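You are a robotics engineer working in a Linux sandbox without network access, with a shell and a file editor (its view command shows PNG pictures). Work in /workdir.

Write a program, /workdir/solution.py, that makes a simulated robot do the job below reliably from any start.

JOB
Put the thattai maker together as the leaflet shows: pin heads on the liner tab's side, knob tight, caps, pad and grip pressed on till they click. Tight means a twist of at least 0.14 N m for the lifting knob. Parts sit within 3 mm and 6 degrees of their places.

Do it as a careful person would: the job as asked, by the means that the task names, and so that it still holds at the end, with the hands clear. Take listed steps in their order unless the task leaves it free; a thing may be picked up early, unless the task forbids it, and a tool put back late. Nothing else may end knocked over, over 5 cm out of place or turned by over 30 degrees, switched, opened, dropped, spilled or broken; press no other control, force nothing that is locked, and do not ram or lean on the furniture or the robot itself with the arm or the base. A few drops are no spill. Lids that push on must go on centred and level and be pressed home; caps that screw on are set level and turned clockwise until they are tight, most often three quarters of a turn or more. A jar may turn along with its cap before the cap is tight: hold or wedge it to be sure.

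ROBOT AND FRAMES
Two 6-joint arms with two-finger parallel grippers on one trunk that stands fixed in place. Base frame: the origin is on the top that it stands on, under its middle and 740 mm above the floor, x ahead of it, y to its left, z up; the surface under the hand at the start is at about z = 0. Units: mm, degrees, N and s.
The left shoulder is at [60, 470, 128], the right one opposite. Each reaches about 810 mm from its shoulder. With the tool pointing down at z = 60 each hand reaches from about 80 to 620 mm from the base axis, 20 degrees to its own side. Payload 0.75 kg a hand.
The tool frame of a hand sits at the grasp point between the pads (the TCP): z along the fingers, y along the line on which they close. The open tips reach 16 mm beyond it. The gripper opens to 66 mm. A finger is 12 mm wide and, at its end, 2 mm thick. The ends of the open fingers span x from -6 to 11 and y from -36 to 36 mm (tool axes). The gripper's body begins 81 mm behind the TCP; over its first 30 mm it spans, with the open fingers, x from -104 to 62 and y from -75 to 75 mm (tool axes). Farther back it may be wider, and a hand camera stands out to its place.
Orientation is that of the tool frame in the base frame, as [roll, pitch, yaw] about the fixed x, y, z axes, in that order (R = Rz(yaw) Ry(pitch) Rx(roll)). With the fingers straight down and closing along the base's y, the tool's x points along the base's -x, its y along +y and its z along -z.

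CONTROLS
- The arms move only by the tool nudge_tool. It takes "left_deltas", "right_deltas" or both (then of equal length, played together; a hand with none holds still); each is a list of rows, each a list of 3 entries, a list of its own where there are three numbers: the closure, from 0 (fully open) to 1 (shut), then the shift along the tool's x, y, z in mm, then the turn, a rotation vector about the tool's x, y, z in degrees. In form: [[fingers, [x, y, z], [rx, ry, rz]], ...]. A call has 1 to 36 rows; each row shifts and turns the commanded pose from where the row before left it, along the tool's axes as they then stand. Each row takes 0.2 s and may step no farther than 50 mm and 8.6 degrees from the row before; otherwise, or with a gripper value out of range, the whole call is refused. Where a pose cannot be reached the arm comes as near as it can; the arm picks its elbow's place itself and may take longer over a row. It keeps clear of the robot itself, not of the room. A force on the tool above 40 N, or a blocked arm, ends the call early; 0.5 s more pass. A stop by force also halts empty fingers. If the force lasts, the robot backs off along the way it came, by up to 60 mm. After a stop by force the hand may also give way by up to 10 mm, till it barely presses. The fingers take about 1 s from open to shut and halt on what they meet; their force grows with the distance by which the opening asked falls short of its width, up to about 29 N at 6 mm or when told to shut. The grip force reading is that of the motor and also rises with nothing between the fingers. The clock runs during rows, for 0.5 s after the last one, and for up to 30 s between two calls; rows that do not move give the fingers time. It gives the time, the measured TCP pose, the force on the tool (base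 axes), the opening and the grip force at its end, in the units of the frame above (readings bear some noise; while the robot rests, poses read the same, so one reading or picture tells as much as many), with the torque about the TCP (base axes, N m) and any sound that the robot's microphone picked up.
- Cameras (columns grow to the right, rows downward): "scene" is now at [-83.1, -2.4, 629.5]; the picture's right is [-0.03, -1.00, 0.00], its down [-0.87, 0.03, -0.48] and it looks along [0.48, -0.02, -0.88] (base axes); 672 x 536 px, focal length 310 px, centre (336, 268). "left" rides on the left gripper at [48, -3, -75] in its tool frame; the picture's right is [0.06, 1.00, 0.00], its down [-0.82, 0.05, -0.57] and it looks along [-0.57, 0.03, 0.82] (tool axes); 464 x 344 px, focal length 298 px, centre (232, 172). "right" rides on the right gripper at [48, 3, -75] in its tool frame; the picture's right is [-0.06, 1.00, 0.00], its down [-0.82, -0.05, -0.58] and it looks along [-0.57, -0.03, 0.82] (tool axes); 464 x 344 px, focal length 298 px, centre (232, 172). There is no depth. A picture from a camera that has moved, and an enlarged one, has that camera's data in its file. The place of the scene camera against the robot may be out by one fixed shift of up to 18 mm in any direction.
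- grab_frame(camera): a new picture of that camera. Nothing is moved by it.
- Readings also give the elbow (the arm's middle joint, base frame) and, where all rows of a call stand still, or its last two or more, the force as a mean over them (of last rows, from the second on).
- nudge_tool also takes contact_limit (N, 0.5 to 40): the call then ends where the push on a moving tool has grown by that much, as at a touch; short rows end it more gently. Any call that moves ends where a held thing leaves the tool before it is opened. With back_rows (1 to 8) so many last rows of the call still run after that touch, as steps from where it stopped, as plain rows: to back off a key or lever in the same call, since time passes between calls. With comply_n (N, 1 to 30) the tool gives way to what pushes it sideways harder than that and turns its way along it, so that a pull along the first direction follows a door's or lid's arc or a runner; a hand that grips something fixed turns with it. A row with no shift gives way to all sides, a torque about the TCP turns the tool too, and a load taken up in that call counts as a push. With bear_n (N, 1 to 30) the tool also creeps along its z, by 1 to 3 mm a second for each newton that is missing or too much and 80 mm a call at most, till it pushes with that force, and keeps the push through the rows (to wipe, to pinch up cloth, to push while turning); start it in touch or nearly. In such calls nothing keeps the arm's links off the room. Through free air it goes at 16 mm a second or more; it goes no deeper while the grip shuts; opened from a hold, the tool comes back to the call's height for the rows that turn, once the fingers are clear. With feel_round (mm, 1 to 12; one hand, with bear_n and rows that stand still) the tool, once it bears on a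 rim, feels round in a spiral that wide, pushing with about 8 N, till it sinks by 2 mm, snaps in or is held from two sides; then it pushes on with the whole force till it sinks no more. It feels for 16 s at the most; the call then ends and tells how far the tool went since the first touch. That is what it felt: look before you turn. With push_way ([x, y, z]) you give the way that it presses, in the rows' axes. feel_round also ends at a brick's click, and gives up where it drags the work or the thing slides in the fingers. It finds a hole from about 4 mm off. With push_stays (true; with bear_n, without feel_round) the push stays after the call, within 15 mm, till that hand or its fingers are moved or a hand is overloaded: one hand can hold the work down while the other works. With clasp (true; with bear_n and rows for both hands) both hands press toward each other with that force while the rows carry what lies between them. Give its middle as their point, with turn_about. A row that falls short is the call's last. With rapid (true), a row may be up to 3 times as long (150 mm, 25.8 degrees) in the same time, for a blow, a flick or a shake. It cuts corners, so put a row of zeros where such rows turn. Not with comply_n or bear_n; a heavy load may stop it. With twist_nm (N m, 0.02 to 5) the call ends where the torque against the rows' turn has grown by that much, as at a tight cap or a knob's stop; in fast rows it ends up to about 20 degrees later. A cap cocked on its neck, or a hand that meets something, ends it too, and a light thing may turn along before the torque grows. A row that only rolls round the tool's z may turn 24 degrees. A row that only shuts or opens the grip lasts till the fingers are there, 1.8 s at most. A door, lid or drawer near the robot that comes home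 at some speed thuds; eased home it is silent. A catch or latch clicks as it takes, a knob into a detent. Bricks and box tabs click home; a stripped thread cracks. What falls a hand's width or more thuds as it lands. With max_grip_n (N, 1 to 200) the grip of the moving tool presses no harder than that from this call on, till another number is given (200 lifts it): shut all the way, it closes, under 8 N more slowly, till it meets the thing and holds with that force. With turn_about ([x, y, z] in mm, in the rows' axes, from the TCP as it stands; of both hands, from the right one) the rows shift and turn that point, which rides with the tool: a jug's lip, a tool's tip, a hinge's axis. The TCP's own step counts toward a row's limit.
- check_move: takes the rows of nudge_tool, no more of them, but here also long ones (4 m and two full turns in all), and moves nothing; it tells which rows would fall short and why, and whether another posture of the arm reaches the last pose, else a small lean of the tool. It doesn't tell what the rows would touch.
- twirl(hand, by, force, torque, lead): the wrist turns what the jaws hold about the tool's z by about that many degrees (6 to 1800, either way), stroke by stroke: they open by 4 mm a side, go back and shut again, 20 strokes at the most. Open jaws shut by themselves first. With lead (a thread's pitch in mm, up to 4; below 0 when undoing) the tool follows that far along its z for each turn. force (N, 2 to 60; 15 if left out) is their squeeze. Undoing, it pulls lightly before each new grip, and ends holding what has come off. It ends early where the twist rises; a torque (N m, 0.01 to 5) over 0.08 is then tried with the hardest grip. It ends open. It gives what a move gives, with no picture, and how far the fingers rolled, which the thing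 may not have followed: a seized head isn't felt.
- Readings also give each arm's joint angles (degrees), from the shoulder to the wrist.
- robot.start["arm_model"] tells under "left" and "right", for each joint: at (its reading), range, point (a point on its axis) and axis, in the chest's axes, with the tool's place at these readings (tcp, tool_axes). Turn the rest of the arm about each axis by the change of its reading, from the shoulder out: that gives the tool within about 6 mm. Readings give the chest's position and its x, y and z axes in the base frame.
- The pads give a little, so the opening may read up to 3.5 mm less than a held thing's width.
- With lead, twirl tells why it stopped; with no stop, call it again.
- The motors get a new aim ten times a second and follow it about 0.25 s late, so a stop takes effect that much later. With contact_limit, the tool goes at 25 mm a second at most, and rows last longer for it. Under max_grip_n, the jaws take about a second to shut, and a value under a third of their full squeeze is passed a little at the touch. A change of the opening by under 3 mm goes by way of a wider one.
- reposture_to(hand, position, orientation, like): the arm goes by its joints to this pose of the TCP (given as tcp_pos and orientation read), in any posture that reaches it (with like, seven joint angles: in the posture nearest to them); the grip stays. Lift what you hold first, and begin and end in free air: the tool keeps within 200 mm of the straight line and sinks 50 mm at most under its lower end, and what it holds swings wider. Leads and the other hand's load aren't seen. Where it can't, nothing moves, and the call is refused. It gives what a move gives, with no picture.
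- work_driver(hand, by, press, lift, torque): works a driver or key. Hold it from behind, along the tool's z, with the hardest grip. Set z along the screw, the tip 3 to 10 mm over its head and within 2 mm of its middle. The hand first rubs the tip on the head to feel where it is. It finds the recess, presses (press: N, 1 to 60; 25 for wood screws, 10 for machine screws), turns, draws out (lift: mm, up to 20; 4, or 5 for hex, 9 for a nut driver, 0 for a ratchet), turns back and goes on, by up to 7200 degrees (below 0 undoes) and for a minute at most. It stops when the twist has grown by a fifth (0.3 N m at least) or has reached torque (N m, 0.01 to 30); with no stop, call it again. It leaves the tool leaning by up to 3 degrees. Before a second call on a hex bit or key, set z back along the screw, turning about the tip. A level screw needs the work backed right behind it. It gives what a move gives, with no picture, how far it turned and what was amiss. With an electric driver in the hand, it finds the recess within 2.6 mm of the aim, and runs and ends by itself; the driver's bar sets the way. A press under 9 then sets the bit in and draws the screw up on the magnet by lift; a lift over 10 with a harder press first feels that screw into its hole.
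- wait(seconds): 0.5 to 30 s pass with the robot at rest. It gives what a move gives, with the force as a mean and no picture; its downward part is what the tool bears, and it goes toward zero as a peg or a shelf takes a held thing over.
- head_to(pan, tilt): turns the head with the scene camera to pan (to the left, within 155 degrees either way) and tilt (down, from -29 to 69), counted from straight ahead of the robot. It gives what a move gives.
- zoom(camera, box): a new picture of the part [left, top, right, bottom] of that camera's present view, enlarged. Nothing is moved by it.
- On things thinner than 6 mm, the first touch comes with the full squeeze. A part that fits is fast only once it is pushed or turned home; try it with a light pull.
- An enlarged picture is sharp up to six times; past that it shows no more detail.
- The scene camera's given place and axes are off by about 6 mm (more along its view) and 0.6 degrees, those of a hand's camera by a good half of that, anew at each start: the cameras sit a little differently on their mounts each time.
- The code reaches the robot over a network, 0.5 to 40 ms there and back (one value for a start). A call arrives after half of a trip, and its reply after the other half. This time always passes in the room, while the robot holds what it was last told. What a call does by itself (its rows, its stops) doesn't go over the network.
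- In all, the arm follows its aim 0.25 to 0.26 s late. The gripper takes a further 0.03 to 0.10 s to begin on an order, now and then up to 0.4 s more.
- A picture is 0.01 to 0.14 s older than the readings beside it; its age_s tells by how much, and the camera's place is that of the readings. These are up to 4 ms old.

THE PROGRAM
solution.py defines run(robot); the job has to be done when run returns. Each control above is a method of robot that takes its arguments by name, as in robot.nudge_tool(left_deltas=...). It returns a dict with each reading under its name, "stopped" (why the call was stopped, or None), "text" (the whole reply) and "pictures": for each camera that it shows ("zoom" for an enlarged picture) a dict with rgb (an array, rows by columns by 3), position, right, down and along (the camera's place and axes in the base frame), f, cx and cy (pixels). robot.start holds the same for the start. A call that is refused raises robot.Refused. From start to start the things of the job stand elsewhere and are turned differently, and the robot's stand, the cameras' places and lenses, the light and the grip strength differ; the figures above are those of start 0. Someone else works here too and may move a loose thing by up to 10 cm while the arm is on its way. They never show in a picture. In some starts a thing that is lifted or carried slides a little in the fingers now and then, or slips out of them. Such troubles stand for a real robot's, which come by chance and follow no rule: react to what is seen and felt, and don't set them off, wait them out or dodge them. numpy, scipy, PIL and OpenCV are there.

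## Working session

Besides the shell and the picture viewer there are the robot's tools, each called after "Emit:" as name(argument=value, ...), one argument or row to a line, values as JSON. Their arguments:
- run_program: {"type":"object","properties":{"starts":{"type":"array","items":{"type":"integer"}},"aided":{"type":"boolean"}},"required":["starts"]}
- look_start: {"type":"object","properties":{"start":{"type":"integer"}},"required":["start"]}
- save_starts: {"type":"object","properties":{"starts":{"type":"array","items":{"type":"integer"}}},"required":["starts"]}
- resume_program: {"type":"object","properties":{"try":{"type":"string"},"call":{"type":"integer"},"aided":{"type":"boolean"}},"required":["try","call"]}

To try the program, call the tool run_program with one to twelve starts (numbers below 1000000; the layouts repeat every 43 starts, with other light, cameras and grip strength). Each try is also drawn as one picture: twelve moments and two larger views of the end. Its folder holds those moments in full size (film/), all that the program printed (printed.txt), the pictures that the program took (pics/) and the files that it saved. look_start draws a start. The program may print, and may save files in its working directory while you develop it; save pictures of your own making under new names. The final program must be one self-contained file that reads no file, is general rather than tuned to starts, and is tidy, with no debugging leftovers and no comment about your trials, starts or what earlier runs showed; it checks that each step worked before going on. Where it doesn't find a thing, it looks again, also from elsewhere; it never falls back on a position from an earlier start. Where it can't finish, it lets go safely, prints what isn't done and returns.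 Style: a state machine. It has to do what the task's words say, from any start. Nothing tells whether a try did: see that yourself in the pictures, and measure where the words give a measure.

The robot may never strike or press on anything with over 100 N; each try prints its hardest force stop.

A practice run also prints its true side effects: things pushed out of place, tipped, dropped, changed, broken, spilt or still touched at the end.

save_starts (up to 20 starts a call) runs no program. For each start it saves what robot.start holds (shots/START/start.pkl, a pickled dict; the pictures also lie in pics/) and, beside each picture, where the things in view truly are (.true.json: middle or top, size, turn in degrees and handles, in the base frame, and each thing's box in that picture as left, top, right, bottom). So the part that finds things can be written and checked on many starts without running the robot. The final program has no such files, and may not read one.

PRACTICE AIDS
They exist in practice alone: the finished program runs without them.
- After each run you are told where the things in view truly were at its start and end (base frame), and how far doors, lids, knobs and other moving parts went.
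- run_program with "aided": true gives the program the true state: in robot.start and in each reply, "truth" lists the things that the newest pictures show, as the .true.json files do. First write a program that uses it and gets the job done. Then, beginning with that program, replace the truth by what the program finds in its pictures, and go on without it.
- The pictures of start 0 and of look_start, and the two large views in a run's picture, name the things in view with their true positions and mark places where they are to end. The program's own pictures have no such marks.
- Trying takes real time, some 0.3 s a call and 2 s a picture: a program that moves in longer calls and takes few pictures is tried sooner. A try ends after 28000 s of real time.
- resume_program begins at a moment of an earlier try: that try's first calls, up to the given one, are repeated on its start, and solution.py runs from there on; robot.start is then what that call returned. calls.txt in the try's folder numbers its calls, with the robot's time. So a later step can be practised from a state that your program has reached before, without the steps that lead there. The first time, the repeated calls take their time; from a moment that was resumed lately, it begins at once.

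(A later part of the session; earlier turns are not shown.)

```bash
cd /workdir && cat src/80_handling.py; cat exp/why235.py
```

```text
# ---------------------------------------------------------------- picking up and letting go

class Grasp:
    """A pinch at a point of a part: the camera looks `forward`, the fingers point `down` and lean forward."""

    def __init__(self, point, forward, down, lean, depth, width, cost=0.0, across=TIP_X):
        R = np.column_stack([-forward, np.cross(forward, down), down]) @ rot(EY * -lean)
        self.pinch = pose((across, 0, TIP_Z - depth))
        self.tool = pose(point, R) @ inv(self.pinch)
        self.width, self.gape, self.cost = width, width + 14, cost

    def moved(self, T):
        grasp = copy.copy(self)
        grasp.tool = T @ self.tool
        return grasp


# Turned parts: where along their axis they are pinched, and how wide they are there.
WAISTS = {"pin": (10, 18), "cap": (10, 18), "grip": (40, 22), "pad": (7.5, 22), "knob": (21, 28)}


def waist_grasp(kind, lean, depth, cost=0.0, across=TIP_X):
    """Lean 0 is square to the axis and looks toward the end that goes first; lean 90 is straight from behind."""
    height, width = WAISTS[kind]
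    return Grasp(EZ * height, -EZ, EX, lean, depth, width, cost, across)


def loose_grasps(kind):
    """Pinches round the waist from any side, deep or shallow, and across the ends of a short part."""
    grasps = [waist_grasp(kind, lean, depth, cost) for lean in np.arange(-180, 180, 7.5) for depth, cost in ((3.5, 0), (1.8, 1))]
    middle = SHAPES[kind].middle
    return grasps + [Grasp(middle, EY * sense, EX, 0, 4, 2 * middle[2], 0.5) for sense in (1, -1) if middle[2] < 20 and kind != "pin"]


# The grasps with which each kind can be fitted, and those with which it can be laid down anew.
GRASPS = {
    "base": [Grasp(point, EY * sense, -EZ, lean, 6, 2 * FORK_HALF, cost + abs(lean) / 100)
             for point, cost in ((HIGH_HINGE - EZ * 4, 0), (LOW_HINGE - EZ * 2, 0.2)) for sense in (1, -1) for lean in (0, 20, -20)],
    "liner": [Grasp((98, 0, 12), EY * sense, -EZ, lean, 7.5, 4, abs(lean) / 60) for sense in (1, -1) for lean in (0, 15, -15, 30)],
    "plate": [Grasp((0, 15, 16), EY * sense, -EZ, lean * sense, 4, 9.5, abs(lean - 20) / 100 + 0.4 * (1 - sense))
              for sense in (1, -1) for lean in (20, 30, 10, 0, -15)],
    "lever": [Grasp((0, 60, 0), -EY * sense, -EZ, lean, 4.5, 14, abs(lean) / 60 + 0.3 * (1 - sense))
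              for sense in (1, -1) for lean in (0, 15, -15, -25)],
    "pin": [waist_grasp("pin", lean, 6, abs(lean - 25) / 80) for lean in (25, 35, 12, 0, -12)],
    "cap": [waist_grasp("cap", lean, 6, abs(lean - 38) / 40) for lean in (38, 45, 30, 22)],
    "grip": [waist_grasp("grip", lean, 7, abs(lean) / 60) for lean in (0, 12, -12, -22)],
    "pad": [waist_grasp("pad", 90 + tilt, 4, abs(tilt) / 60) for tilt in (0, 12, -12, 24, -24)],
    "knob": [waist_grasp("knob", 90, 7, across=0)],
}
ANY_GRASPS = dict(GRASPS, **{kind: loose_grasps(kind) for kind in TURNED})
LIFT = EZ * 45


def likenesses(kind, T):
    """The poses in which a part looks the same as in this one."""
    if kind not in TURNED:
        return [T]
    return [pose(T[:3, 3], axes_along(T[:3, 2]) @ rot(EZ * spin)) for spin in range(0, 360, 15)]


def spun(seat, tool, wanted):
    """The seat of a turned part, spun so that the tool that holds it has nearly the wanted axes."""
    M = tool[:3, :3] @ wanted.T @ seat[:3, :3]
    return seat @ pose(rotation=rot(EZ * heading((M[0, 0] + M[1, 1], M[0, 1] - M[1, 0]))))


class Handler(Mover):
    def __init__(self, robot):
        super().__init__(robot)
        self.misses = []

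    def ill_luck(self, tool):
        """A cost for a tool pose like those at which the fingers have failed."""
        return sum(np.exp(-(distance / 25) ** 2 - (angle / 20) ** 2) for distance, angle in (gap(tool, T) for T in self.misses))

    def easiest(self, arm, part, grasp, T, leave=LIFT):
        """Cost and pose of that likeness of a part's pose at which a hand comes and leaves most easily."""
        rated = []
        for U in likenesses(part.kind, T):
            tool = U @ grasp.tool
            if tool[2, 2] < -0.5:
                strain = self.strain(arm, tool) + self.strain(arm, shifted(tool, leave))
                rated.append((strain + 1.5 * tool[2, 1] ** 2 + self.ill_luck(tool), U))
        best, family = (np.inf, None), self.family(part)
        for cost, U in sorted(rated, key=lambda entry: entry[0]):
            for share in (0.0, 0.5, 1.0):
                if cost < best[0]:
                    cost += 0.5 * self.crowding(shifted(U @ grasp.tool, leave * share), grasp.gape, family)
            if cost < best[0] and not any(self.barred(arm, shifted(U @ grasp.tool, leave * share)) for share in (0, 1)):
                best = cost, U
        return best

    def holds(self, part, grasps, leave=LIFT):
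        """The (cost, arm, grasp) with which a part can be taken as it lies."""
        for arm, grasp in itertools.product(self.arms, grasps):
            cost, U = self.easiest(arm, part, grasp, part.T, leave)
            if U is not None:
                yield cost + grasp.cost, arm, grasp.moved(inv(part.T) @ U)

    def confirm(self, arm, part):
        """Looks through the hand's camera; a part that is not where it was is given up as moved."""
        fit, = self.look(arm.camera, parts=[part], bearings=True)
        view = arm.camera.view(part.middle, part.shape.radius + 22) if part.kind in TURNED else None
        if view:
            fit = self.observe(arm.camera, view, [part], part) or fit
            if part.parent is self.world and part.kind in STUBBY:
                self.reconsider(arm.camera, view.coarse(part.middle, DETAIL.get(part.kind, np.inf)), part)
        if fit is None or fit.score < self.SEEN:
            self.disbelieve(part)
            raise Setback(f"the {part.kind} is not where it was")

    def reconsider(self, camera, view, part):
        """From afar, a stubby part may have been taken end for end, or to lie where it stands."""
        view.T, over = camera.frame.T, pose(2 * part.shape.middle, rot(EX * 180))
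        standing, trials = pose((*part.middle[:2], self.ground(part.middle))), []
        for T in (part.T, part.T @ over, standing, standing @ over):
            fit = Fit(view, [(part.shape, T)], part.middle, leeway(4, 1.5), self.screens(camera, [part]))
            other_way = angle_between(T[:3, 2], part.T[:3, 2]) > 12
            trials.append((0.05 * other_way - fit.merit, other_way and fit.score > self.SURE, fit.motion @ T))
        _, other_way, T = cheapest(trials) or (0, False, None)
        if other_way:
            part.put(self.world, T, 1.5, 2)
            raise Misjudged(f"the {part.kind} lies otherwise than it seemed")

    def pinch(self, arm, part, grasp, leave=LIFT):
        """Comes down on a part by sight and shuts the fingers on it."""
        if arm.closure > 0:
            arm.jaws(FULL_OPENING)
        self.travel(arm, shifted(part.T @ grasp.tool, leave))
        part.loosen(part.own_spread((0.7, 0.7, 0.2), (0, 0, 0.5), pose(part.middle)))
        self.confirm(arm, part)
        arm.closure = 1 - grasp.gape / FULL_OPENING
        arm.settle(shifted(part.T @ grasp.tool, leave / 2), 2.5)
        self.confirm(arm, part)
        arm.settle(shifted(part.T @ grasp.tool, unit(leave) * 4), 1.5, 5.0)
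        arm.move(part.T @ grasp.tool, step=2.0, free=False)
        arm.jaws(0)
        arm.grasp = grasp

    def pick(self, arm, part, grasp, leave=LIFT):
        """The shut fingers centre a part and square it to themselves."""
        self.misses.append(part.T @ grasp.tool)
        self.pinch(arm, part, grasp, leave)
        offset = (inv(arm.T) @ part.T @ grasp.tool)[:3, 3] * (1, 0, 1)
        part.put(arm.hand, arm.T @ pose(offset) @ inv(grasp.tool), (1, 0.3, 1), (2, 3, 1.5), arm.T @ grasp.pinch)
        arm.load = part
        self.check_hold(arm)
        self.misses.pop()

    def lift(self, arm):
        arm.weight = WEIGHTS.get(arm.load.kind, 0.0)
        arm.unsettle(0.01 * arm.weight)
        arm.move(shifted(arm.T, LIFT), step=6.0)
        self.check_hold(arm)

    def check_hold(self, arm):
        part = arm.load
        if part and not max(1.2, arm.grasp.width - 3.8) < arm.width < arm.grasp.width + 3:
            arm.load, arm.weight = None, 0.0
            part.lose()
            raise Setback(f"the {arm.side} hand does not hold the {part.kind}")

    def jostle(self, arm, share=1.0):
        """The held part may have given a little in the fingers."""
        arm.load.loosen(arm.load.own_spread((1.5, 0.2, 1.5), (2, 4, 1), arm.T @ arm.grasp.pinch) * share ** 2)

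    def let_go(self, arm, parent, push=-EZ):
        """Eases off to a light push, so that nothing springs, and opens the fingers."""
        arm.weight = 0.0
        play({arm: arm.leaning(push)})
        if arm.load:
            arm.load.put(parent, arm.load.T, 1.0, 1.5)
            arm.load = None
        arm.jaws(arm.width + 6)
        arm.jaws(max(arm.grasp.gape, arm.width))

    def tool_for(self, arm, goal):
        """The tool pose that gives the held part a pose; a turned part keeps its spin."""
        tool = inv(arm.load.local)
        return (spun(goal, tool, arm.T[:3, :3]) if arm.load.kind in TURNED else goal) @ tool

    def watch(self, worker, focus, last):
        """Brings the idle hand's camera to where it sees the held part from the side, clear of the worker's way."""
        arm, part = self.other(worker), worker.load
        m, ahead = arm.kinematics.mirror, worker.bodies(worker.joints_along([last])[0])
        screens = [(*body, 2.0) for body in worker.bodies()] + [(*other.body, 0.0) for other in self.resting()]
        lens, rated = arm.camera.lens, []
        for facing, lean, distance in itertools.product((90, 65, 115, 40, 140), (35, 22), (210, 260)):
            R = hand_axes(m * facing, lean)
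            T = pose(focus - R @ apply(arm.camera.frame.local, EZ * distance), R)
            if self.strain(arm, T) < 0.5:
                lens.T = T @ arm.camera.frame.local
                points = visible_edges(lens, [part.body], screens, 300 / distance)[0]
                near = (np.linalg.norm(points - focus, axis=1) < 60).sum()
                rated.append((near * (1 - abs(facing - 90) / 250) * (1 + lean / 200) * (1 - distance / 1000), T))
        for _, T in sorted(rated, key=lambda entry: -entry[0]):
            q = arm.hand.readings_for(T)
            if self.room(arm, q, FULL_OPENING) > 12 and clearance(arm.bodies(q, FULL_OPENING), ahead + worker.bodies()) > 22:
                arm.jaws(FULL_OPENING)
                path = self.route(arm, T)
                if path:
                    return arm.follow(path)
        return False
with open('/workdir/runs/029_start235/views.pkl','rb') as f:
    while True:
        e=pickle.load(f)
        if e['n']>=609: break
with open('/workdir/runs/029_start235/moves.pkl','rb') as f:
    while True:
        m=pickle.load(f)
        if m['n']>=607: break
a=J.left;err=a.kinematics.inverse(e['hands'][0][0])-m['q'];print('err',err);a.hand.errors[:6]=err
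for p,(k,T) in zip(J.parts.values(),e['bodies']): p.put(J.world,T,1,1)
J.square_board();pad=J.parts['pad'];print(pad.middle,apply(inv(J.board),pad.middle))
print('lean',*[f'{s:3d}' for s in range(0,360,15)])
for lean in np.arange(30,151,7.5):
    g=waist_grasp('pad',lean,3.5);row=[]
    for U in likenesses('pad',pose(pad.T[:3,3])):
        T=U@g.tool;c='.'
        Ts=[T,shifted(T,LIFT)];qs=[a.hand.readings_for(X) for X in Ts]
        if J.crowding(T,g.gape,[pad])==np.inf: c='  c'
        elif any(q is None for q in qs): c='  r'
        elif min(a.hand.wall_gap(q) for q in qs)<3: c='w%2d'%-min(a.hand.wall_gap(q) for q in qs)
        else: c='%3d'%clearance([(PALM,T)],[(FIXTURES,np.eye(4))],90.)
        row.append(c)
    print('%4d'%lean,*row)
print('face',*['%3d'%(heading(-(U@waist_grasp('pad',90,3.5).tool)[:3,0])%360) for U in likenesses('pad',np.eye(4))])
```

```bash
cd /workdir && cat src/85_staging.py; cat src/30_parts.py | sed -n 60,116p
```

```text
# ---------------------------------------------------------------- laying things out

class Stager(Handler):
    """Lays parts down anew and slides the base to where both arms reach all round it."""

    BASE_YAW, BASE_SITE, SITE_PLAY = -90.0, vec(275, 15, 0), vec(50, 65)

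    def free_spots(self, part, avoid=()):
        """A few places on the board with room for a part and for the fingers."""
        taken = self.obstacles([part]) + [(STANDS, self.board)] + list(avoid)
        needed = LOOKS[part.kind][1] / 2
        spots = apply(self.board, [(x, y, BOARD_TOP) for x in range(-120, 121, 20) for y in range(-340, 341, 20) if abs(x) < 160 - needed])
        points = np.vstack([apply(T, shape.skeleton) for shape, T in taken])
        points = points[points[:, 2] < 120]
        free = np.linalg.norm(spots[:, None, :2] - points[:, :2], axis=2).min(1) - needed
        for shape, T in taken:
            free[shape.distance(apply(inv(T), spots)) < 12] = 0
        merit = np.minimum(free, 55) - 0.1 * np.abs(np.abs(spots[:, 1]) - 150) - 0.1 * np.abs(spots[:, 0] - 300)
        chosen = []
        for k in np.argsort(-merit):
            if len(chosen) < 8 and free[k] > 18 and all(np.linalg.norm(spots[k] - spot) > 70 for _, spot in chosen):
                chosen.append((max(0, 1 - free[k] / 50), spots[k]))
        return chosen

    def layouts(self, part, tilt, avoid=()):
        """The (cost, pose) in which a part may be laid down at a tilt."""
        for cost, spot in self.free_spots(part, avoid):
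            for yaw in [0] if part.kind in TURNED and tilt % 180 == 0 else range(0, 360, 45):
                R = rot(EZ * yaw) @ rot(EY * tilt)
                yield cost, pose(spot - R @ part.shape.middle * (1, 1, 0) - EZ * (part.shape.points @ R[2]).min(), R)

    def best_layout(self, part, holds, layouts):
        """The cheapest (cost, arm, grasp, pose) that joins one of the holds with one of the layouts, or None."""
        best = (np.inf,)
        for (before, arm, grasp), (after, T) in sorted(itertools.product(holds, layouts), key=lambda pair: pair[0][0] + pair[1][0]):
            if before + after < best[0]:
                cost, U = self.easiest(arm, part, grasp, T)
                best = cheapest([best, (before + cost + after, arm, grasp, U)]) or best
        return cheapest([best])

    def lay_down(self, arm, T):
        part = arm.load
        self.travel(arm, shifted(T @ arm.grasp.tool, LIFT * 0.7))
        self.check_hold(arm)
        self.jostle(arm)
        self.look(arm.camera, bearings=True)
        for camera in (arm.camera, self.head):
            self.look(camera, part.middle, part.shape.radius + 22, [part])
        arm.settle(shifted(self.tool_for(arm, T), EZ * 8), 2.0, 5.0)
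        arm.move(shifted(self.tool_for(arm, T), -EZ * 0.7), step=1.5, free=False)
        self.let_go(arm, self.world)
        arm.move(shifted(arm.T, LIFT), step=6.0)
        self.confirm(arm, part)

    def relay(self, part, layouts, limit=np.inf):
        """Moves a loose part to the best of some layouts; tells whether any could be reached at a cost within the limit."""
        choice = self.best_layout(part, list(self.holds(part, ANY_GRASPS[part.kind])), layouts)
        if choice is None or choice[0] > limit:
            return False
        _, arm, grasp, T = choice
        self.park(self.other(arm))
        self.pick(arm, part, grasp)
        self.lift(arm)
        self.lay_down(arm, T)
        return True

    def put_aside(self, arm):
        """Lays down what a hand holds, in whatever way it can."""
        part = arm.load
        for tilt in LOOKS[part.kind][3]:
            choice = self.best_layout(part, [(0.0, arm, arm.grasp)], list(self.layouts(part, tilt)))
            if choice:
                return self.lay_down(arm, choice[3])
        raise Setback(f"there is no place to lay the {part.kind} down")

    def site_cost(self, T):
        """Below 1 where the arms reach round the base, the grip has room before the leaflet and the knob leaves the caps free."""
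        off, on_board = np.abs(apply(inv(self.trunk.T), T[:3, 3]) - self.BASE_SITE)[:2] / self.SITE_PLAY, inv(self.board) @ T
        from_caps = np.linalg.norm((apply(on_board, LOW_HINGE - KNUCKLE + KNOB_SEAT) - CRADLES["cap"])[:, :2], axis=1).min()
        return max(*off, abs(wrap(heading(T[:3, 0]) - self.BASE_YAW)) / 12, (on_board[0, 3] + 20) / 55, (80 - from_caps) / 35)

    def base_way(self, site, turn):
        """Poses of the base as it slides to a site and then turns there."""
        T = self.base.T
        slide = line(T, shifted(T, (site - T[:3, 3]) * (1, 1, 0)), 8.0)
        angles = np.linspace(0, turn, int(abs(turn) / 4) + 2)[1:]
        return slide + [pose(slide[-1][:3, 3], rot(EZ * angle) @ T[:3, :3]) for angle in angles]

    def best_site(self, turn):
        fixed = [part.body for part in self.resting() if part.parent is self.world and part.kind not in ("base", "pad", "knob")]
        fixed += [(STANDS, self.board), (FIXTURES, self.trunk.T)]
        sites = apply(self.board, [(x, y, BOARD_TOP) for x in range(-60, 31, 10) for y in range(-60, 61, 10)])
        best = (np.inf, None)
        for cost, k in sorted((self.site_cost(pose(site, rot(EZ * self.BASE_YAW))), k) for k, site in enumerate(sites)):
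            if cost < best[0]:
                swept = [(self.base.shape, T) for T in self.base_way(sites[k], turn)[::-4]]
                best = cheapest([best, (cost + 1 - clearance(swept, fixed) / 25, sites[k])])
        return best[1]

    def best_stroke(self, site, turn):
        """The (cost, arm, grasp, way) that takes the base farthest toward its site in one hold, or None."""
        strokes, family = [], self.family(self.base)
        ways = [self.base_way(site, angle) for angle in (turn, turn - np.sign(turn) * 360) if abs(angle) < 230]
        for (cost, arm, grasp), way in itertools.product(self.holds(self.base, GRASPS["base"]), ways):
            costs = []
            for T in way:
                tool = T @ grasp.tool
                costs.append(self.strain(arm, tool) + self.strain(arm, shifted(tool, LIFT)) + self.crowding(tool, grasp.gape, family))
                if costs[-1] > max(1.2, costs[0]) or costs[-1] == np.inf:
                    costs.pop()
                    break
            if len(costs) >= min(3, len(way)):
                left_over = len(way) - len(costs)
                strokes.append((cost + max(costs) + 0.15 * left_over + 2 * bool(left_over), arm, grasp, way[:len(costs)]))
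        return cheapest(strokes)

    def slide_base(self):
        """One stroke; a small part in its way is first laid aside."""
        turn = wrap(self.BASE_YAW - heading(self.base.T[:3, 0]))
        stroke = self.best_stroke(self.best_site(turn), turn)
        if stroke is None:
            raise Setback("no hand can take hold of the base")
        _, arm, grasp, way = stroke
        swept = [(self.base.shape, T) for T in way[::-2]]
        for part in (self.parts["pad"], self.parts["knob"]):
            if part.parent is self.world and clearance(swept, [part.body]) < min(15, clearance([self.base.body], [part.body]) - 1):
                if any(self.relay(part, list(self.layouts(part, tilt, swept))) for tilt in (0, 90, 180)):
                    return
        self.park(self.other(arm))
        self.pick(arm, self.base, grasp)
        held = inv(self.base.local)
        arm.follow(arm.joints_along([T @ held for T in way]), free=False)
        self.check_hold(arm)
        self.let_go(arm, self.world)
        T = self.base.T
        self.base.put(self.world, pose((*T[:2, 3], BOARD_TOP), rot(EZ * heading(T[:3, 0]))), (4, 4, 0.2), (0.1, 0.1, 3))
        arm.move(shifted(arm.T, LIFT), step=6.0)
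        self.confirm(arm, self.base)
CRADLES = {"lever": [(-50, -241, 32)], "pin": [(-120, -191, 32), (-120, -301, 32)],
           "cap": [(-75, 119, 32), (-130, 119, 32)], "grip": [(-120, 236, 33.5)]}

BOARD = Shape([box((-165, 165), (-380, 380), (-30, BOARD_TOP))])
TABLE = Shape([box((-300, 900), (-900, 900), (-200, 0))])

# The leaflet leans behind the board: its card and the room that it takes, from the middle of its lower edge,
# and all the room that it may take, in the board's frame.
CARD = Shape([np.array([(x, y, z) for x, z in ((0, 7), (150, 264), (1, 6.4), (151, 263.4)) for y in (-210, 210)], float)])
LEAFLET = Shape([np.array([(x, y, z) for x, z in ((-14, 0), (145, 275), (200, 0), (200, 275)) for y in (-218, 218)], float)])
BACKGROUND = Shape([np.array([(x, y, z) for x, z in ((175, 0), (330, 275), (450, 0), (450, 275)) for y in (-280, 340)], float)])

# Colour class, length and width from above, and the tilts (degrees) at which each kind may come to rest.
LOOKS = {"base": ("metal", 160, 160, [0]), "liner": ("metal", 140, 140, [0]), "plate": ("metal", 140, 140, [0]),
         "lever": ("metal", 180, 16, [0, 90]), "pin": ("brass", 70, 11, [84, 180]), "cap": ("orange", 21, 21, [0, 90, 180]),
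         "grip": ("red", 74, 24, [90]), "pad": ("blue", 25, 25, [0, 45, 90, 135, 180]), "knob": ("black", 30, 30, [0, 70, 90, 180])}

STANDS = Shape([box(x + vec(-12, 12), y + vec(-0.4, 0.4) * LOOKS[kind][1], (BOARD_TOP, z))
                for kind, cradles in CRADLES.items() for x, y, z in cradles])

# The robot: hand in tool axes, limbs along z from their joints, feet and camera pole in the base frame.
TIP_Z, TIP_X, FULL_OPENING = 15.5, 4.0, 66.0
FINGER = np.array([(x, y, TIP_Z) for x in (-1, 9) for y in (0, 1.5)] + [(x, y, -55.5) for x in (-26.5, 23) for y in (7.1, 34)])
FINGERS = [Shape([FINGER * (1, side, 1)]) for side in (1, -1)]
FINGER_ROOTS = [Shape([box((-28, 28), (side * 6, side * 36), (-80, -46), 5)]) for side in (1, -1)]
PALM = Shape([box((-22, 26), (-75, 75), (-108, -80)), box((-26, 26), (-34, 34), (-215, -108)),
              box((24, 62), (-12, 12), (-94, -70), 5), box((-70, -26), (-14, 14), (-142, -112)),
              np.array([(x, y, z) for x, z in ((-104, -93), (-63, -112), (-77, -143), (-119, -123)) for y in (-24, 24)], float)])
LIMB = Shape([lathe([(-25, 36), (325, 36)], sides=8)])
FIXTURES = Shape([lathe([(0, 52), (40, 52)], sides=12), np.vstack([lathe([(0, 28)], 2, at, 8) for at in ((0, 0, 0), (-120, 0, 480))])]
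                 + [lathe([(0, r), (top, r)], 2, (60, y, 0), 12) for y in (-470, 470) for r, top in ((102, 22), (68, 90), (55, 150))])
WALL_Y = 577.0
WALL = Shape([box((-300, 900), (WALL_Y, 800), (-100, 900))])


def fingers_at(shapes, T, opening):
    return [(shape, T @ pose(EY * side * opening / 2)) for shape, side in zip(shapes, (1, -1))]


def axes_along(z):
    """Some axes whose z has this direction."""
    z = unit(z)
    x = unit(np.cross(z, EZ) if abs(z[2]) < 0.99 else np.cross(EY, z))
    return np.column_stack([x, np.cross(z, x), z])


def clearance(bodies, obstacles, enough=25.0):
    """The least distance from the edges of some (shape, pose) bodies to others, up to what is enough."""
    least = enough
    for shape, T in bodies:
        for other, U in obstacles:
            if np.linalg.norm(apply(T, shape.middle) - apply(U, other.middle)) < shape.radius + other.radius + least:
                V = inv(U) @ T
                least = min(least, other.distance(apply(V, shape.skeleton), enough).min())
                if other.radius < 2 * shape.radius:
                    least = min(least, shape.distance(apply(inv(V), other.skeleton), enough).min())
    return least
```

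```bash
cd /workdir && cat src/90_job.py
```

```text
# ---------------------------------------------------------------- the job

class Step:
    """One line of the leaflet. A part goes to its place on a host in a direction, with its lead point first.
    It is lined up at the first of the stops, in mm short of the seat, and looked at again at each of the others.
    The state `finish` follows; a `pin` has to be held meanwhile, and a pin goes `through` the part of another step."""

    def __init__(self, parts, name, host, place, direction, stops, finish, lead=(0, 0, 0), pin=None, through=None):
        self.name, self.part, self.host, self.pin = name, parts[name], parts[host], parts.get(pin)
        self.place, self.direction, self.stops, self.finish, self.lead, self.through = place, direction, stops, finish, lead, through
        self.bearers = [through.part] if through else [self.host] if host != "base" else []
        self.threaded, self.fast, self.done, self.setbacks, self.relaid = False, False, False, 0, 0

    @property
    def way(self):
        return self.host.T[:3, :3] @ self.direction

    def seat(self, short=0.0):
        return shifted(self.host.T @ self.place, -self.way * short)

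    def miss(self, short=0.0):
        return apply(self.seat(short), self.lead) - apply(self.part.T, self.lead)

    def misfit(self):
        """How far the part's lead point is short of its seat and beside its way, and the part's angle from its seat."""
        T, seat = self.part.T, self.seat()
        angle = angle_between(T[:3, 2], seat[:3, 2]) if self.part.kind in TURNED else gap(T, seat)[1]
        return self.miss() @ self.way, np.linalg.norm(np.cross(self.miss(), self.way)), angle

    def engaged(self):
        short, beside, angle = self.misfit()
        return self.part.known and -8 < short < self.stops[0] - 2 and beside < 12 and angle < 20

    def caught(self):
        """Whether the part can no longer be drawn back."""
        return self.fast or (self.threaded and self.engaged())

    def home(self, allowance=0.0):
        short, beside, angle = self.misfit()
        return np.hypot(short, beside) < allowance + (3.5 if self.fast else 2.4) and angle < 5 + allowance

    def finished(self):
        return (self.fast or self.finish == "release") and self.home()


def leaflet(parts):
    step = functools.partial(Step, parts)

    def hinge(which, axis, leaf):
        """A leaf goes into its fork, a pin through both from the liner tab's side, and a cap onto the pin's tip."""
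        head, tip = (pose(axis + side * FORK_HALF, axes_along(side)) for side in (EX, -EX))
        return [leaf, step(which + " pin", "base", head, -EX, (60, 47, 36, 15, 0), "release", -EZ * PIN_SHAFT, through=leaf),
                step(which + " cap", "base", tip, EX, (18, 5), "back_up", pin=which + " pin")]

    return [step("liner", "base", pose(EZ * BASE_TOP), -EZ, (18, 0), "release"),
            *hinge("low", LOW_HINGE, step("plate", "base", pose(LOW_HINGE - KNUCKLE), -EZ, (24, 13, 0), "release", KNUCKLE)),
            step("knob", "plate", pose(KNOB_SEAT + EZ), -EZ, (14, 4.5), "screw"),
            step("pad", "plate", pose(PAD_SEAT), -EZ, (14, 4), "press"),
            *hinge("high", HIGH_HINGE, step("lever", "base", pose(HIGH_HINGE - EZ * 1.2), -EZ, (28, 15, 0), "release")),
            step("grip", "lever", pose(EY * ROD_START, axes_along(EY)), -EY, (62, 47, 26, 6), "back_up", pin="high pin")]


class Job(Stager):
    """The state machine. Each state is a method that gives the name of the next; a setback leads to `recover`."""

    PATIENCE = 7
    LOOKOUTS = ((280, 140, 90), (400, 120, 150), (200, 260, 0), (330, 260, 180), (280, 300, -60), (400, 60, 20))
    TIGHT = 0.27  # N m as read, of which the wrist's own friction takes up to 0.08

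    def __init__(self, robot):
        super().__init__(Link(robot))
        self.steps = leaflet(self.parts)
        self.step, self.arm, self.backer, self.calibrated = self.steps[0], None, None, []

    def run(self):
        state = "take_stock"
        while state:
            try:
                state = getattr(self, state)()
            except (Setback, np.linalg.LinAlgError) as setback:
                print(f"{self.step.name}: {setback}")
                self.step.setbacks += 1
                state = "give_up" if self.step.setbacks > self.PATIENCE else "choose" if isinstance(setback, Misjudged) else "recover"

    # ---- what the states share

    @property
    def part(self):
        return self.step.part

    @property
    def host(self):
        return self.step.host

    def inspect(self, short=0.0):
        """Looks at the part and its host with every camera that is near; gives how well the part was seen."""
        watched = [self.base, *self.step.bearers, self.part]
        focus = (apply(self.step.seat(short), self.step.lead) + apply(self.step.seat(short), self.part.shape.middle)) / 2
        cameras = [self.head] + [arm.camera for arm in self.arms if not self.parked(arm)]
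        fits = [self.look(camera, focus, 35 + 0.7 * self.part.shape.radius, watched) for camera in cameras]
        seen = [max((fit.score for fit in column if fit and fit.count > 15), default=0.0) for column in zip(*fits)]
        if seen[0] < self.SEEN:
            self.base.lose()
            raise Setback("the base is not where it was")
        return seen[-1]

    def touched(self):
        """The work may have shifted under a hand."""
        self.base.loosen(spread_of((1.5, 1.5, 0), (0, 0, 1)))
        for part in self.step.bearers:
            part.loosen(spread_of(0.4, (0.3, 0.3, 0.5)))
        if self.arm.load:
            self.check_hold(self.arm)
            self.jostle(self.arm, 0.5)

    def clicked(self):
        """Whether the part has snapped home and not popped off again."""
        for sound in self.robot.sounds:
            if sound in ("snap", "click", "pop") and self.part.kind in ("cap", "pad", "grip"):
                self.step.fast = sound != "pop"
        self.robot.sounds.clear()
        return self.step.fast

    def fittings(self, holds):
        """Adds to each (cost, arm, grasp) what it takes to bring the part to its seat with it."""
        leave = -self.step.way * (self.step.stops[0] + 8)
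        return [(cost + self.easiest(arm, self.part, grasp, self.step.seat(), leave)[0], arm, grasp) for cost, arm, grasp in holds
                if not (self.step.pin and arm is self.right)]

    def advance(self, stop, sway, extra):
        """Moves the held part along its way to a stop, circling by `sway` to find the opening, and aims an extra shift past it."""
        arm, start = self.arm, self.step.misfit()[0]
        shares = np.linspace(0, 1, max(int(abs(start - stop) / 1.5), 24 if sway else 3) + 1)[1:]
        sideways = axes_along(self.step.way)[:, :2] if self.part.kind in TURNED else self.host.T[:3, :2] * (1, 0.3)
        circles = [sway * np.sin(np.pi * s) ** 0.5 * sideways @ (np.cos(6 * np.pi * s), np.sin(6 * np.pi * s)) for s in shares]
        poses = [self.tool_for(arm, shifted(self.step.seat(start + (stop - start) * s), circle + extra * s)) for s, circle in zip(shares, circles)]
        arm.follow(arm.joints_along(line(arm.T, poses[0], 1.5) + poses[1:]), free=False)
        self.touched()
        self.inspect(stop)

    def find_at_seat(self, camera):
        """A part that has left the fingers may have stayed on its way in."""
        part, trials = self.part, []
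        view = camera.view(apply(self.step.seat(self.step.stops[0] / 2), part.shape.middle), part.shape.radius + 40)
        for short in np.arange(0, self.step.stops[0] - 5, 6.0) if view else ():
            part.put(self.host, self.step.seat(short), (1, 1, 4), 2, pose(self.step.seat(short)[:3, 3], axes_along(self.step.way)))
            fit = self.match(camera, view.coarse(part.middle, DETAIL.get(part.kind, np.inf)), [part], part, 0.3)[1]
            if fit and fit.count > 25 and fit.score > self.SURE:
                trials.append((-fit.score, fit.motion @ part.T))
        part.lose()
        if trials:
            part.put(self.host, cheapest(trials)[1], 2, 3)

    def ease_off(self):
        if self.backer:
            play({arm: arm.leaning(self.step.way * sense) for arm, sense in ((self.arm, 1), (self.backer, -1))})

    def dismiss_backer(self):
        arm, self.backer = self.backer, None
        if arm:
            self.let_go(arm, None, -self.base.T[:3, 0])
            arm.move(shifted(arm.T, self.base.T[:3, :3] @ vec(35, 0, 25)), step=6.0)

    # ---- the states

    def take_stock(self):
        for arm in self.arms:
            self.park(arm)
        if self.board is None:
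            self.aim_head()
        for step in self.steps:
            if step.done:
                step.part.put(step.host, step.seat(), 0.8, 1.0)
        if self.host.known and not self.part.known:
            self.find_at_seat(self.head)
        self.survey()
        for arm in self.arms:
            if arm not in self.calibrated:
                self.find_mount(arm)
                self.calibrate(arm)
                self.calibrated.append(arm)
        self.square_board()
        return "choose"

    def choose(self):
        undone = [step for step in self.steps if not step.done]
        if not undone:
            return "review"
        self.step = undone[0]
        if self.arm and self.arm.load:
            if self.host.known and self.arm.load is self.part:
                return "present"
            self.put_aside(self.arm)
        if not (self.host.known and self.part.known):
            return "search"
        self.step.fast = self.step.fast and self.step.engaged()
        if self.step.finished():
            self.part.put(self.host, self.part.T, 1.0, 1.5)
            self.step.done = True
            return "choose"
        if self.site_cost(self.base.T) > (1 if self.step is self.steps[0] else 1.5):
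            return "place_base"
        return "fetch"

    def search(self):
        """Looks for what is lost with the hands' cameras, from place after place."""
        for (x, y, facing), arm in itertools.product(self.LOOKOUTS, self.arms):
            m = arm.kinematics.mirror
            target = pose((x, -m * y, 190 + 15 * (self.step.setbacks % 3)), hand_axes(m * facing))
            if self.strain(arm, target) < 1:
                self.park(self.other(arm))
                self.travel(arm, target)
                arm.jaws(FULL_OPENING)
                self.look(arm.camera, bearings=True)
                if self.host.known and not self.part.known:
                    self.find_at_seat(arm.camera)
                self.survey(arm.camera)
                if self.host.known and self.part.known:
                    return "choose"
        self.step.setbacks += 2
        raise Setback(f"the {self.part.kind if self.host.known else self.host.kind} is not found")

    def place_base(self):
        self.arm = None
        self.slide_base()
        self.step.setbacks += 0.5
        return "take_stock" if self.step.setbacks <= self.PATIENCE else "give_up"

    def fetch(self):
        choice = cheapest(self.fittings(self.holds(self.part, GRASPS[self.part.kind])))
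        if choice is None or choice[0] > 4:
            return "regrasp"
        _, self.arm, grasp = choice
        self.park(self.other(self.arm))
        self.pick(self.arm, self.part, grasp)
        if self.step.engaged():
            self.watch(self.arm, apply(self.part.T, self.step.lead), self.tool_for(self.arm, self.step.seat()))
            return "insert"
        self.lift(self.arm)
        return "present"

    def regrasp(self):
        """Lays the part down so that it can be taken as the step needs it; a part on its head goes by way of its side."""
        part, self.arm = self.part, None
        fittings = [option for option in self.fittings((grasp.cost, arm, grasp) for arm in self.arms for grasp in GRASPS[part.kind])
                    if option[0] < np.inf]
        if not fittings:
            return "place_base"
        ready = [(cost + min(c + self.easiest(arm, part, grasp, T)[0] for c, arm, grasp in fittings), T)
                 for cost, T in self.layouts(part, LOOKS[part.kind][3][0])]
        if not self.relay(part, ready, 2.0 + 2 * self.step.relaid):
            turning = [waist_grasp(part.kind, lean, 3.5) for lean in (52.5, 142.5)] if part.kind in TURNED else []
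            halfway = [(cost + self.easiest(arm, part, grasp, T)[0], T)
                       for cost, T in self.layouts(part, 90) for arm in self.arms for grasp in turning]
            overturned = list(self.layouts(part, 180)) if part.kind in TURNED else []
            if not any(self.relay(part, layouts) for layouts in (halfway, ready, overturned)):
                self.disbelieve(part)
                raise Setback(f"no hand can take the {part.kind} as it lies")
        self.step.relaid += 1
        return "fetch" if self.step.relaid <= self.PATIENCE else "give_up"

    def present(self):
        """Carries the part to just before its seat and lines it up there by sight."""
        arm, standoff, self.step.threaded = self.arm, self.step.stops[0], False
        leave = -self.step.way * (standoff + 8)
        seat = self.easiest(arm, self.part, arm.grasp, self.step.seat(), leave)[1]
        if seat is None:
            self.put_aside(arm)
            return "place_base"
        tool = seat @ arm.grasp.tool
        if self.step.finish == "screw":
            tool = tool @ pose(rotation=rot(EZ * (-140 - arm.kinematics.mirror * arm.joints_along([tool])[0][5])))
        self.travel(arm, shifted(tool, leave + EZ * 8))
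        self.check_hold(arm)
        self.jostle(arm)
        self.touched()
        self.watch(arm, apply(self.step.seat(standoff), self.step.lead), tool)
        for each in self.arms:
            self.look(each.camera, bearings=True)
        for attempt in range(6):
            self.check_hold(arm)
            if self.inspect(standoff) < self.SEEN:
                self.put_aside(arm)
                raise Setback(f"the {self.part.kind} has turned in the fingers")
            short, beside, angle = self.step.misfit()
            if attempt and abs(short - standoff) < 2.5 and beside < 1.8 and angle < 1.2:
                break
            arm.settle(self.tool_for(arm, self.step.seat(standoff)), 1.2, 4.0)
        return "insert"

    def insert(self):
        for stop in self.step.stops[1:]:
            if stop and self.step.misfit()[0] < stop:
                continue
            extra = self.step.way * (0 if stop else 1.2)
            for sway in (0.0, 0.8, 1.5, 2.3):
                self.advance(stop, sway, extra)
                short, beside, angle = self.step.misfit()
                lined_up = stop > self.step.stops[-1] or (beside < 1.5 + 0.35 * sway and angle < 3 + sway)
                if self.clicked() or (short < stop + (2.5 if stop else 1.5) and lined_up):
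                    break
                miss = self.step.miss(stop)
                extra = 0.7 * extra + unit(miss) * min(np.linalg.norm(miss), 3.0)
            else:
                raise Setback(f"the {self.part.kind} does not go in")
        return self.step.finish

    def back_up(self):
        """The other hand holds the hinge pin by its head against the coming push."""
        arm, pin = self.other(self.arm), self.step.pin
        pin.loosen(spread_of((0, 0, 2), 0))
        self.look(arm.camera, pin.middle, 55, [pin])
        worker = self.arm.bodies(self.arm.joints_along([self.tool_for(self.arm, self.step.seat())])[0])
        leave, options = self.base.T[:3, :3] @ vec(35, 0, 25), []
        for cost, each, grasp in self.holds(pin, [waist_grasp("pin", lean, 5) for lean in range(25, 60, 5)], leave):
            if each is arm:
                apart = clearance(arm.bodies(arm.hand.readings_for(pin.T @ grasp.tool)), worker, 30.0)
                options.append((cost + (30 - apart) / 8 if apart > 10 else np.inf, grasp))
        if not cheapest(options):
            raise Setback("there is no room to hold the pin")
        self.backer, arm.grasp = arm, cheapest(options)[1]
        self.pinch(arm, pin, arm.grasp, leave)
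        if abs(arm.width - arm.grasp.width) > 4:
            raise Setback("the pin's head is not between the fingers")
        return "press"

    def press(self):
        """Pushes a little harder each time, till the part clicks."""
        for force in (2, 3, 4, 5, 6, 7, 8, 10, 12, 14):
            if self.clicked():
                return "straighten" if self.part.kind == "grip" else "release"
            plans = {self.arm: self.arm.leaning(self.step.way * force, True)}
            if self.backer:
                plans[self.backer] = self.backer.leaning(-self.step.way * force, self.part.kind == "cap")
            play(plans)
        raise Setback(f"the {self.part.kind} does not click")

    def straighten(self):
        """The lever has play on its pin; the hand on the grip swings it over the middle of the pad."""
        self.ease_off()
        for _ in range(4):
            self.touched()
            self.inspect()
            aside = apply(inv(self.base.T), self.part.middle)[0]
            if abs(aside) < 1.5:
                break
            self.arm.move(shifted(self.arm.T, -aside * self.base.T[:3, 0]), step=1.5, free=False)
        return "release"

    def screw(self):
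        """Turns the knob down stroke by stroke, slowly where the thread may end, till the twist is enough."""
        arm, m = self.arm, self.arm.kinematics.mirror
        left = 360 * min(self.step.misfit()[0], THREAD_LENGTH) / PITCH
        self.step.threaded = True
        while left > -720:
            while m * arm.hand.q[5] < 145:
                before = m * arm.hand.q[5]
                if left > 290:
                    free = arm.roll(min(150 - before, left - 280), 7.0, twist_nm=0.12)
                else:
                    free = arm.roll(min(150 - before, 10), 2.0, twist_nm=0.12)
                left -= m * arm.hand.q[5] - before
                if (not free or arm.torque > 0.12) and self.tighten():
                    return "release"
            self.regrip(max(left, 0) * PITCH / 360)
        raise Setback("the knob does not take its thread")

    def tighten(self):
        """Turns on by small steps while the twist rises; tells whether it came to be enough."""
        twists = [self.arm.torque]
        for _ in range(40):
            self.arm.roll(1.2, 0.6)
            twists = twists[-2:] + [self.arm.torque]
            if len(twists) == 3 and not 0.1 < np.mean(twists) < self.TIGHT:
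                break
        self.step.fast = np.mean(twists) >= self.TIGHT
        return self.step.fast

    def regrip(self, short):
        """Lets go, turns the wrist back and takes the knob again, which stands so far short of its seat."""
        arm, knob = self.arm, self.part
        self.let_go(arm, self.host)
        arm.roll(-150 - arm.kinematics.mirror * arm.hand.q[5], 7.0)
        self.touched()
        knob.put(self.host, self.step.seat(short), (0.2, 0.2, 0.7), 0.3)
        if self.inspect(short) < self.SEEN or not self.step.engaged():
            knob.lose()
            raise Setback("the knob has come off its stud")
        T = spun(self.step.seat(short), arm.grasp.tool, arm.T[:3, :3])
        arm.settle(T @ arm.grasp.tool, 1.0, 2.0)
        arm.jaws(0)
        knob.put(arm.hand, T, 0.7, 1.0)
        arm.load = knob
        self.check_hold(arm)

    def release(self):
        arm = self.arm
        self.ease_off()
        self.let_go(arm, self.host, self.step.way)
        self.dismiss_backer()
        self.park(self.other(arm))
        arm.move(shifted(arm.T, LIFT * 0.6 - arm.T[:3, 2] * 20), step=6.0)
        return "verify"

    def verify(self):
        self.arm.jaws(FULL_OPENING)
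        self.touched()
        if self.inspect() < self.SEEN:
            self.part.lose()
            raise Setback(f"the {self.part.kind} is not seen in its place")
        self.clicked()
        if not self.step.finished():
            raise Setback(f"the {self.part.kind} is not home")
        self.step.done = True
        return "choose"

    def recover(self):
        """Frees the hands from the work, then takes stock."""
        self.ease_off()
        self.dismiss_backer()
        for arm in self.arms:
            self.check_hold(arm)
            if arm.load is self.part and self.step.engaged() and not self.step.caught():
                arm.move(shifted(arm.T, -self.step.way * (self.step.stops[0] + 4 - self.step.misfit()[0])), step=2.0, free=False)
            elif arm.load is self.base or (arm.load is self.part and self.step.caught()) or (arm.closure == 1 and not arm.load):
                self.let_go(arm, self.world if arm.load is self.base else self.host)
            elif arm.load and (arm is not self.arm or arm.load is not self.part):
                self.put_aside(arm)
        if self.step.through and self.step.setbacks > 1 and not self.step.engaged():
            self.step.through.done = self.step.through.home(-0.7)
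        return "take_stock"

    def review(self):
        """A last look, with the hands clear, at the parts that can come off; they hold all others captive."""
        for arm in self.arms:
            self.park(arm)
        for self.step in [step for step in self.steps if step.fast]:
            self.part.loosen(spread_of(0.7, 0.7))
            fit = self.look(self.head, self.part.middle, self.part.shape.radius + 45, [self.base, self.part])[1]
            if fit and fit.count > 40 and (fit.score < self.SEEN - 0.1 or not self.step.home(2.0)):
                self.step.done = False
                self.part.lose()
                raise Setback(f"the {self.part.kind} has left its place")
        print("The thattai maker is put together.")

    def give_up(self):
        for arm in self.arms:
            try:
                self.dismiss_backer()
                if arm.load and not self.step.engaged() and arm.load is not self.base:
                    self.put_aside(arm)
                arm.jaws(FULL_OPENING)
                arm.load = None
                self.park(arm)
            except Setback as setback:
                print(setback)
        print("Not done:", ", ".join(step.name for step in self.steps if not step.done))


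def run(robot):
    Job(robot).run()
```

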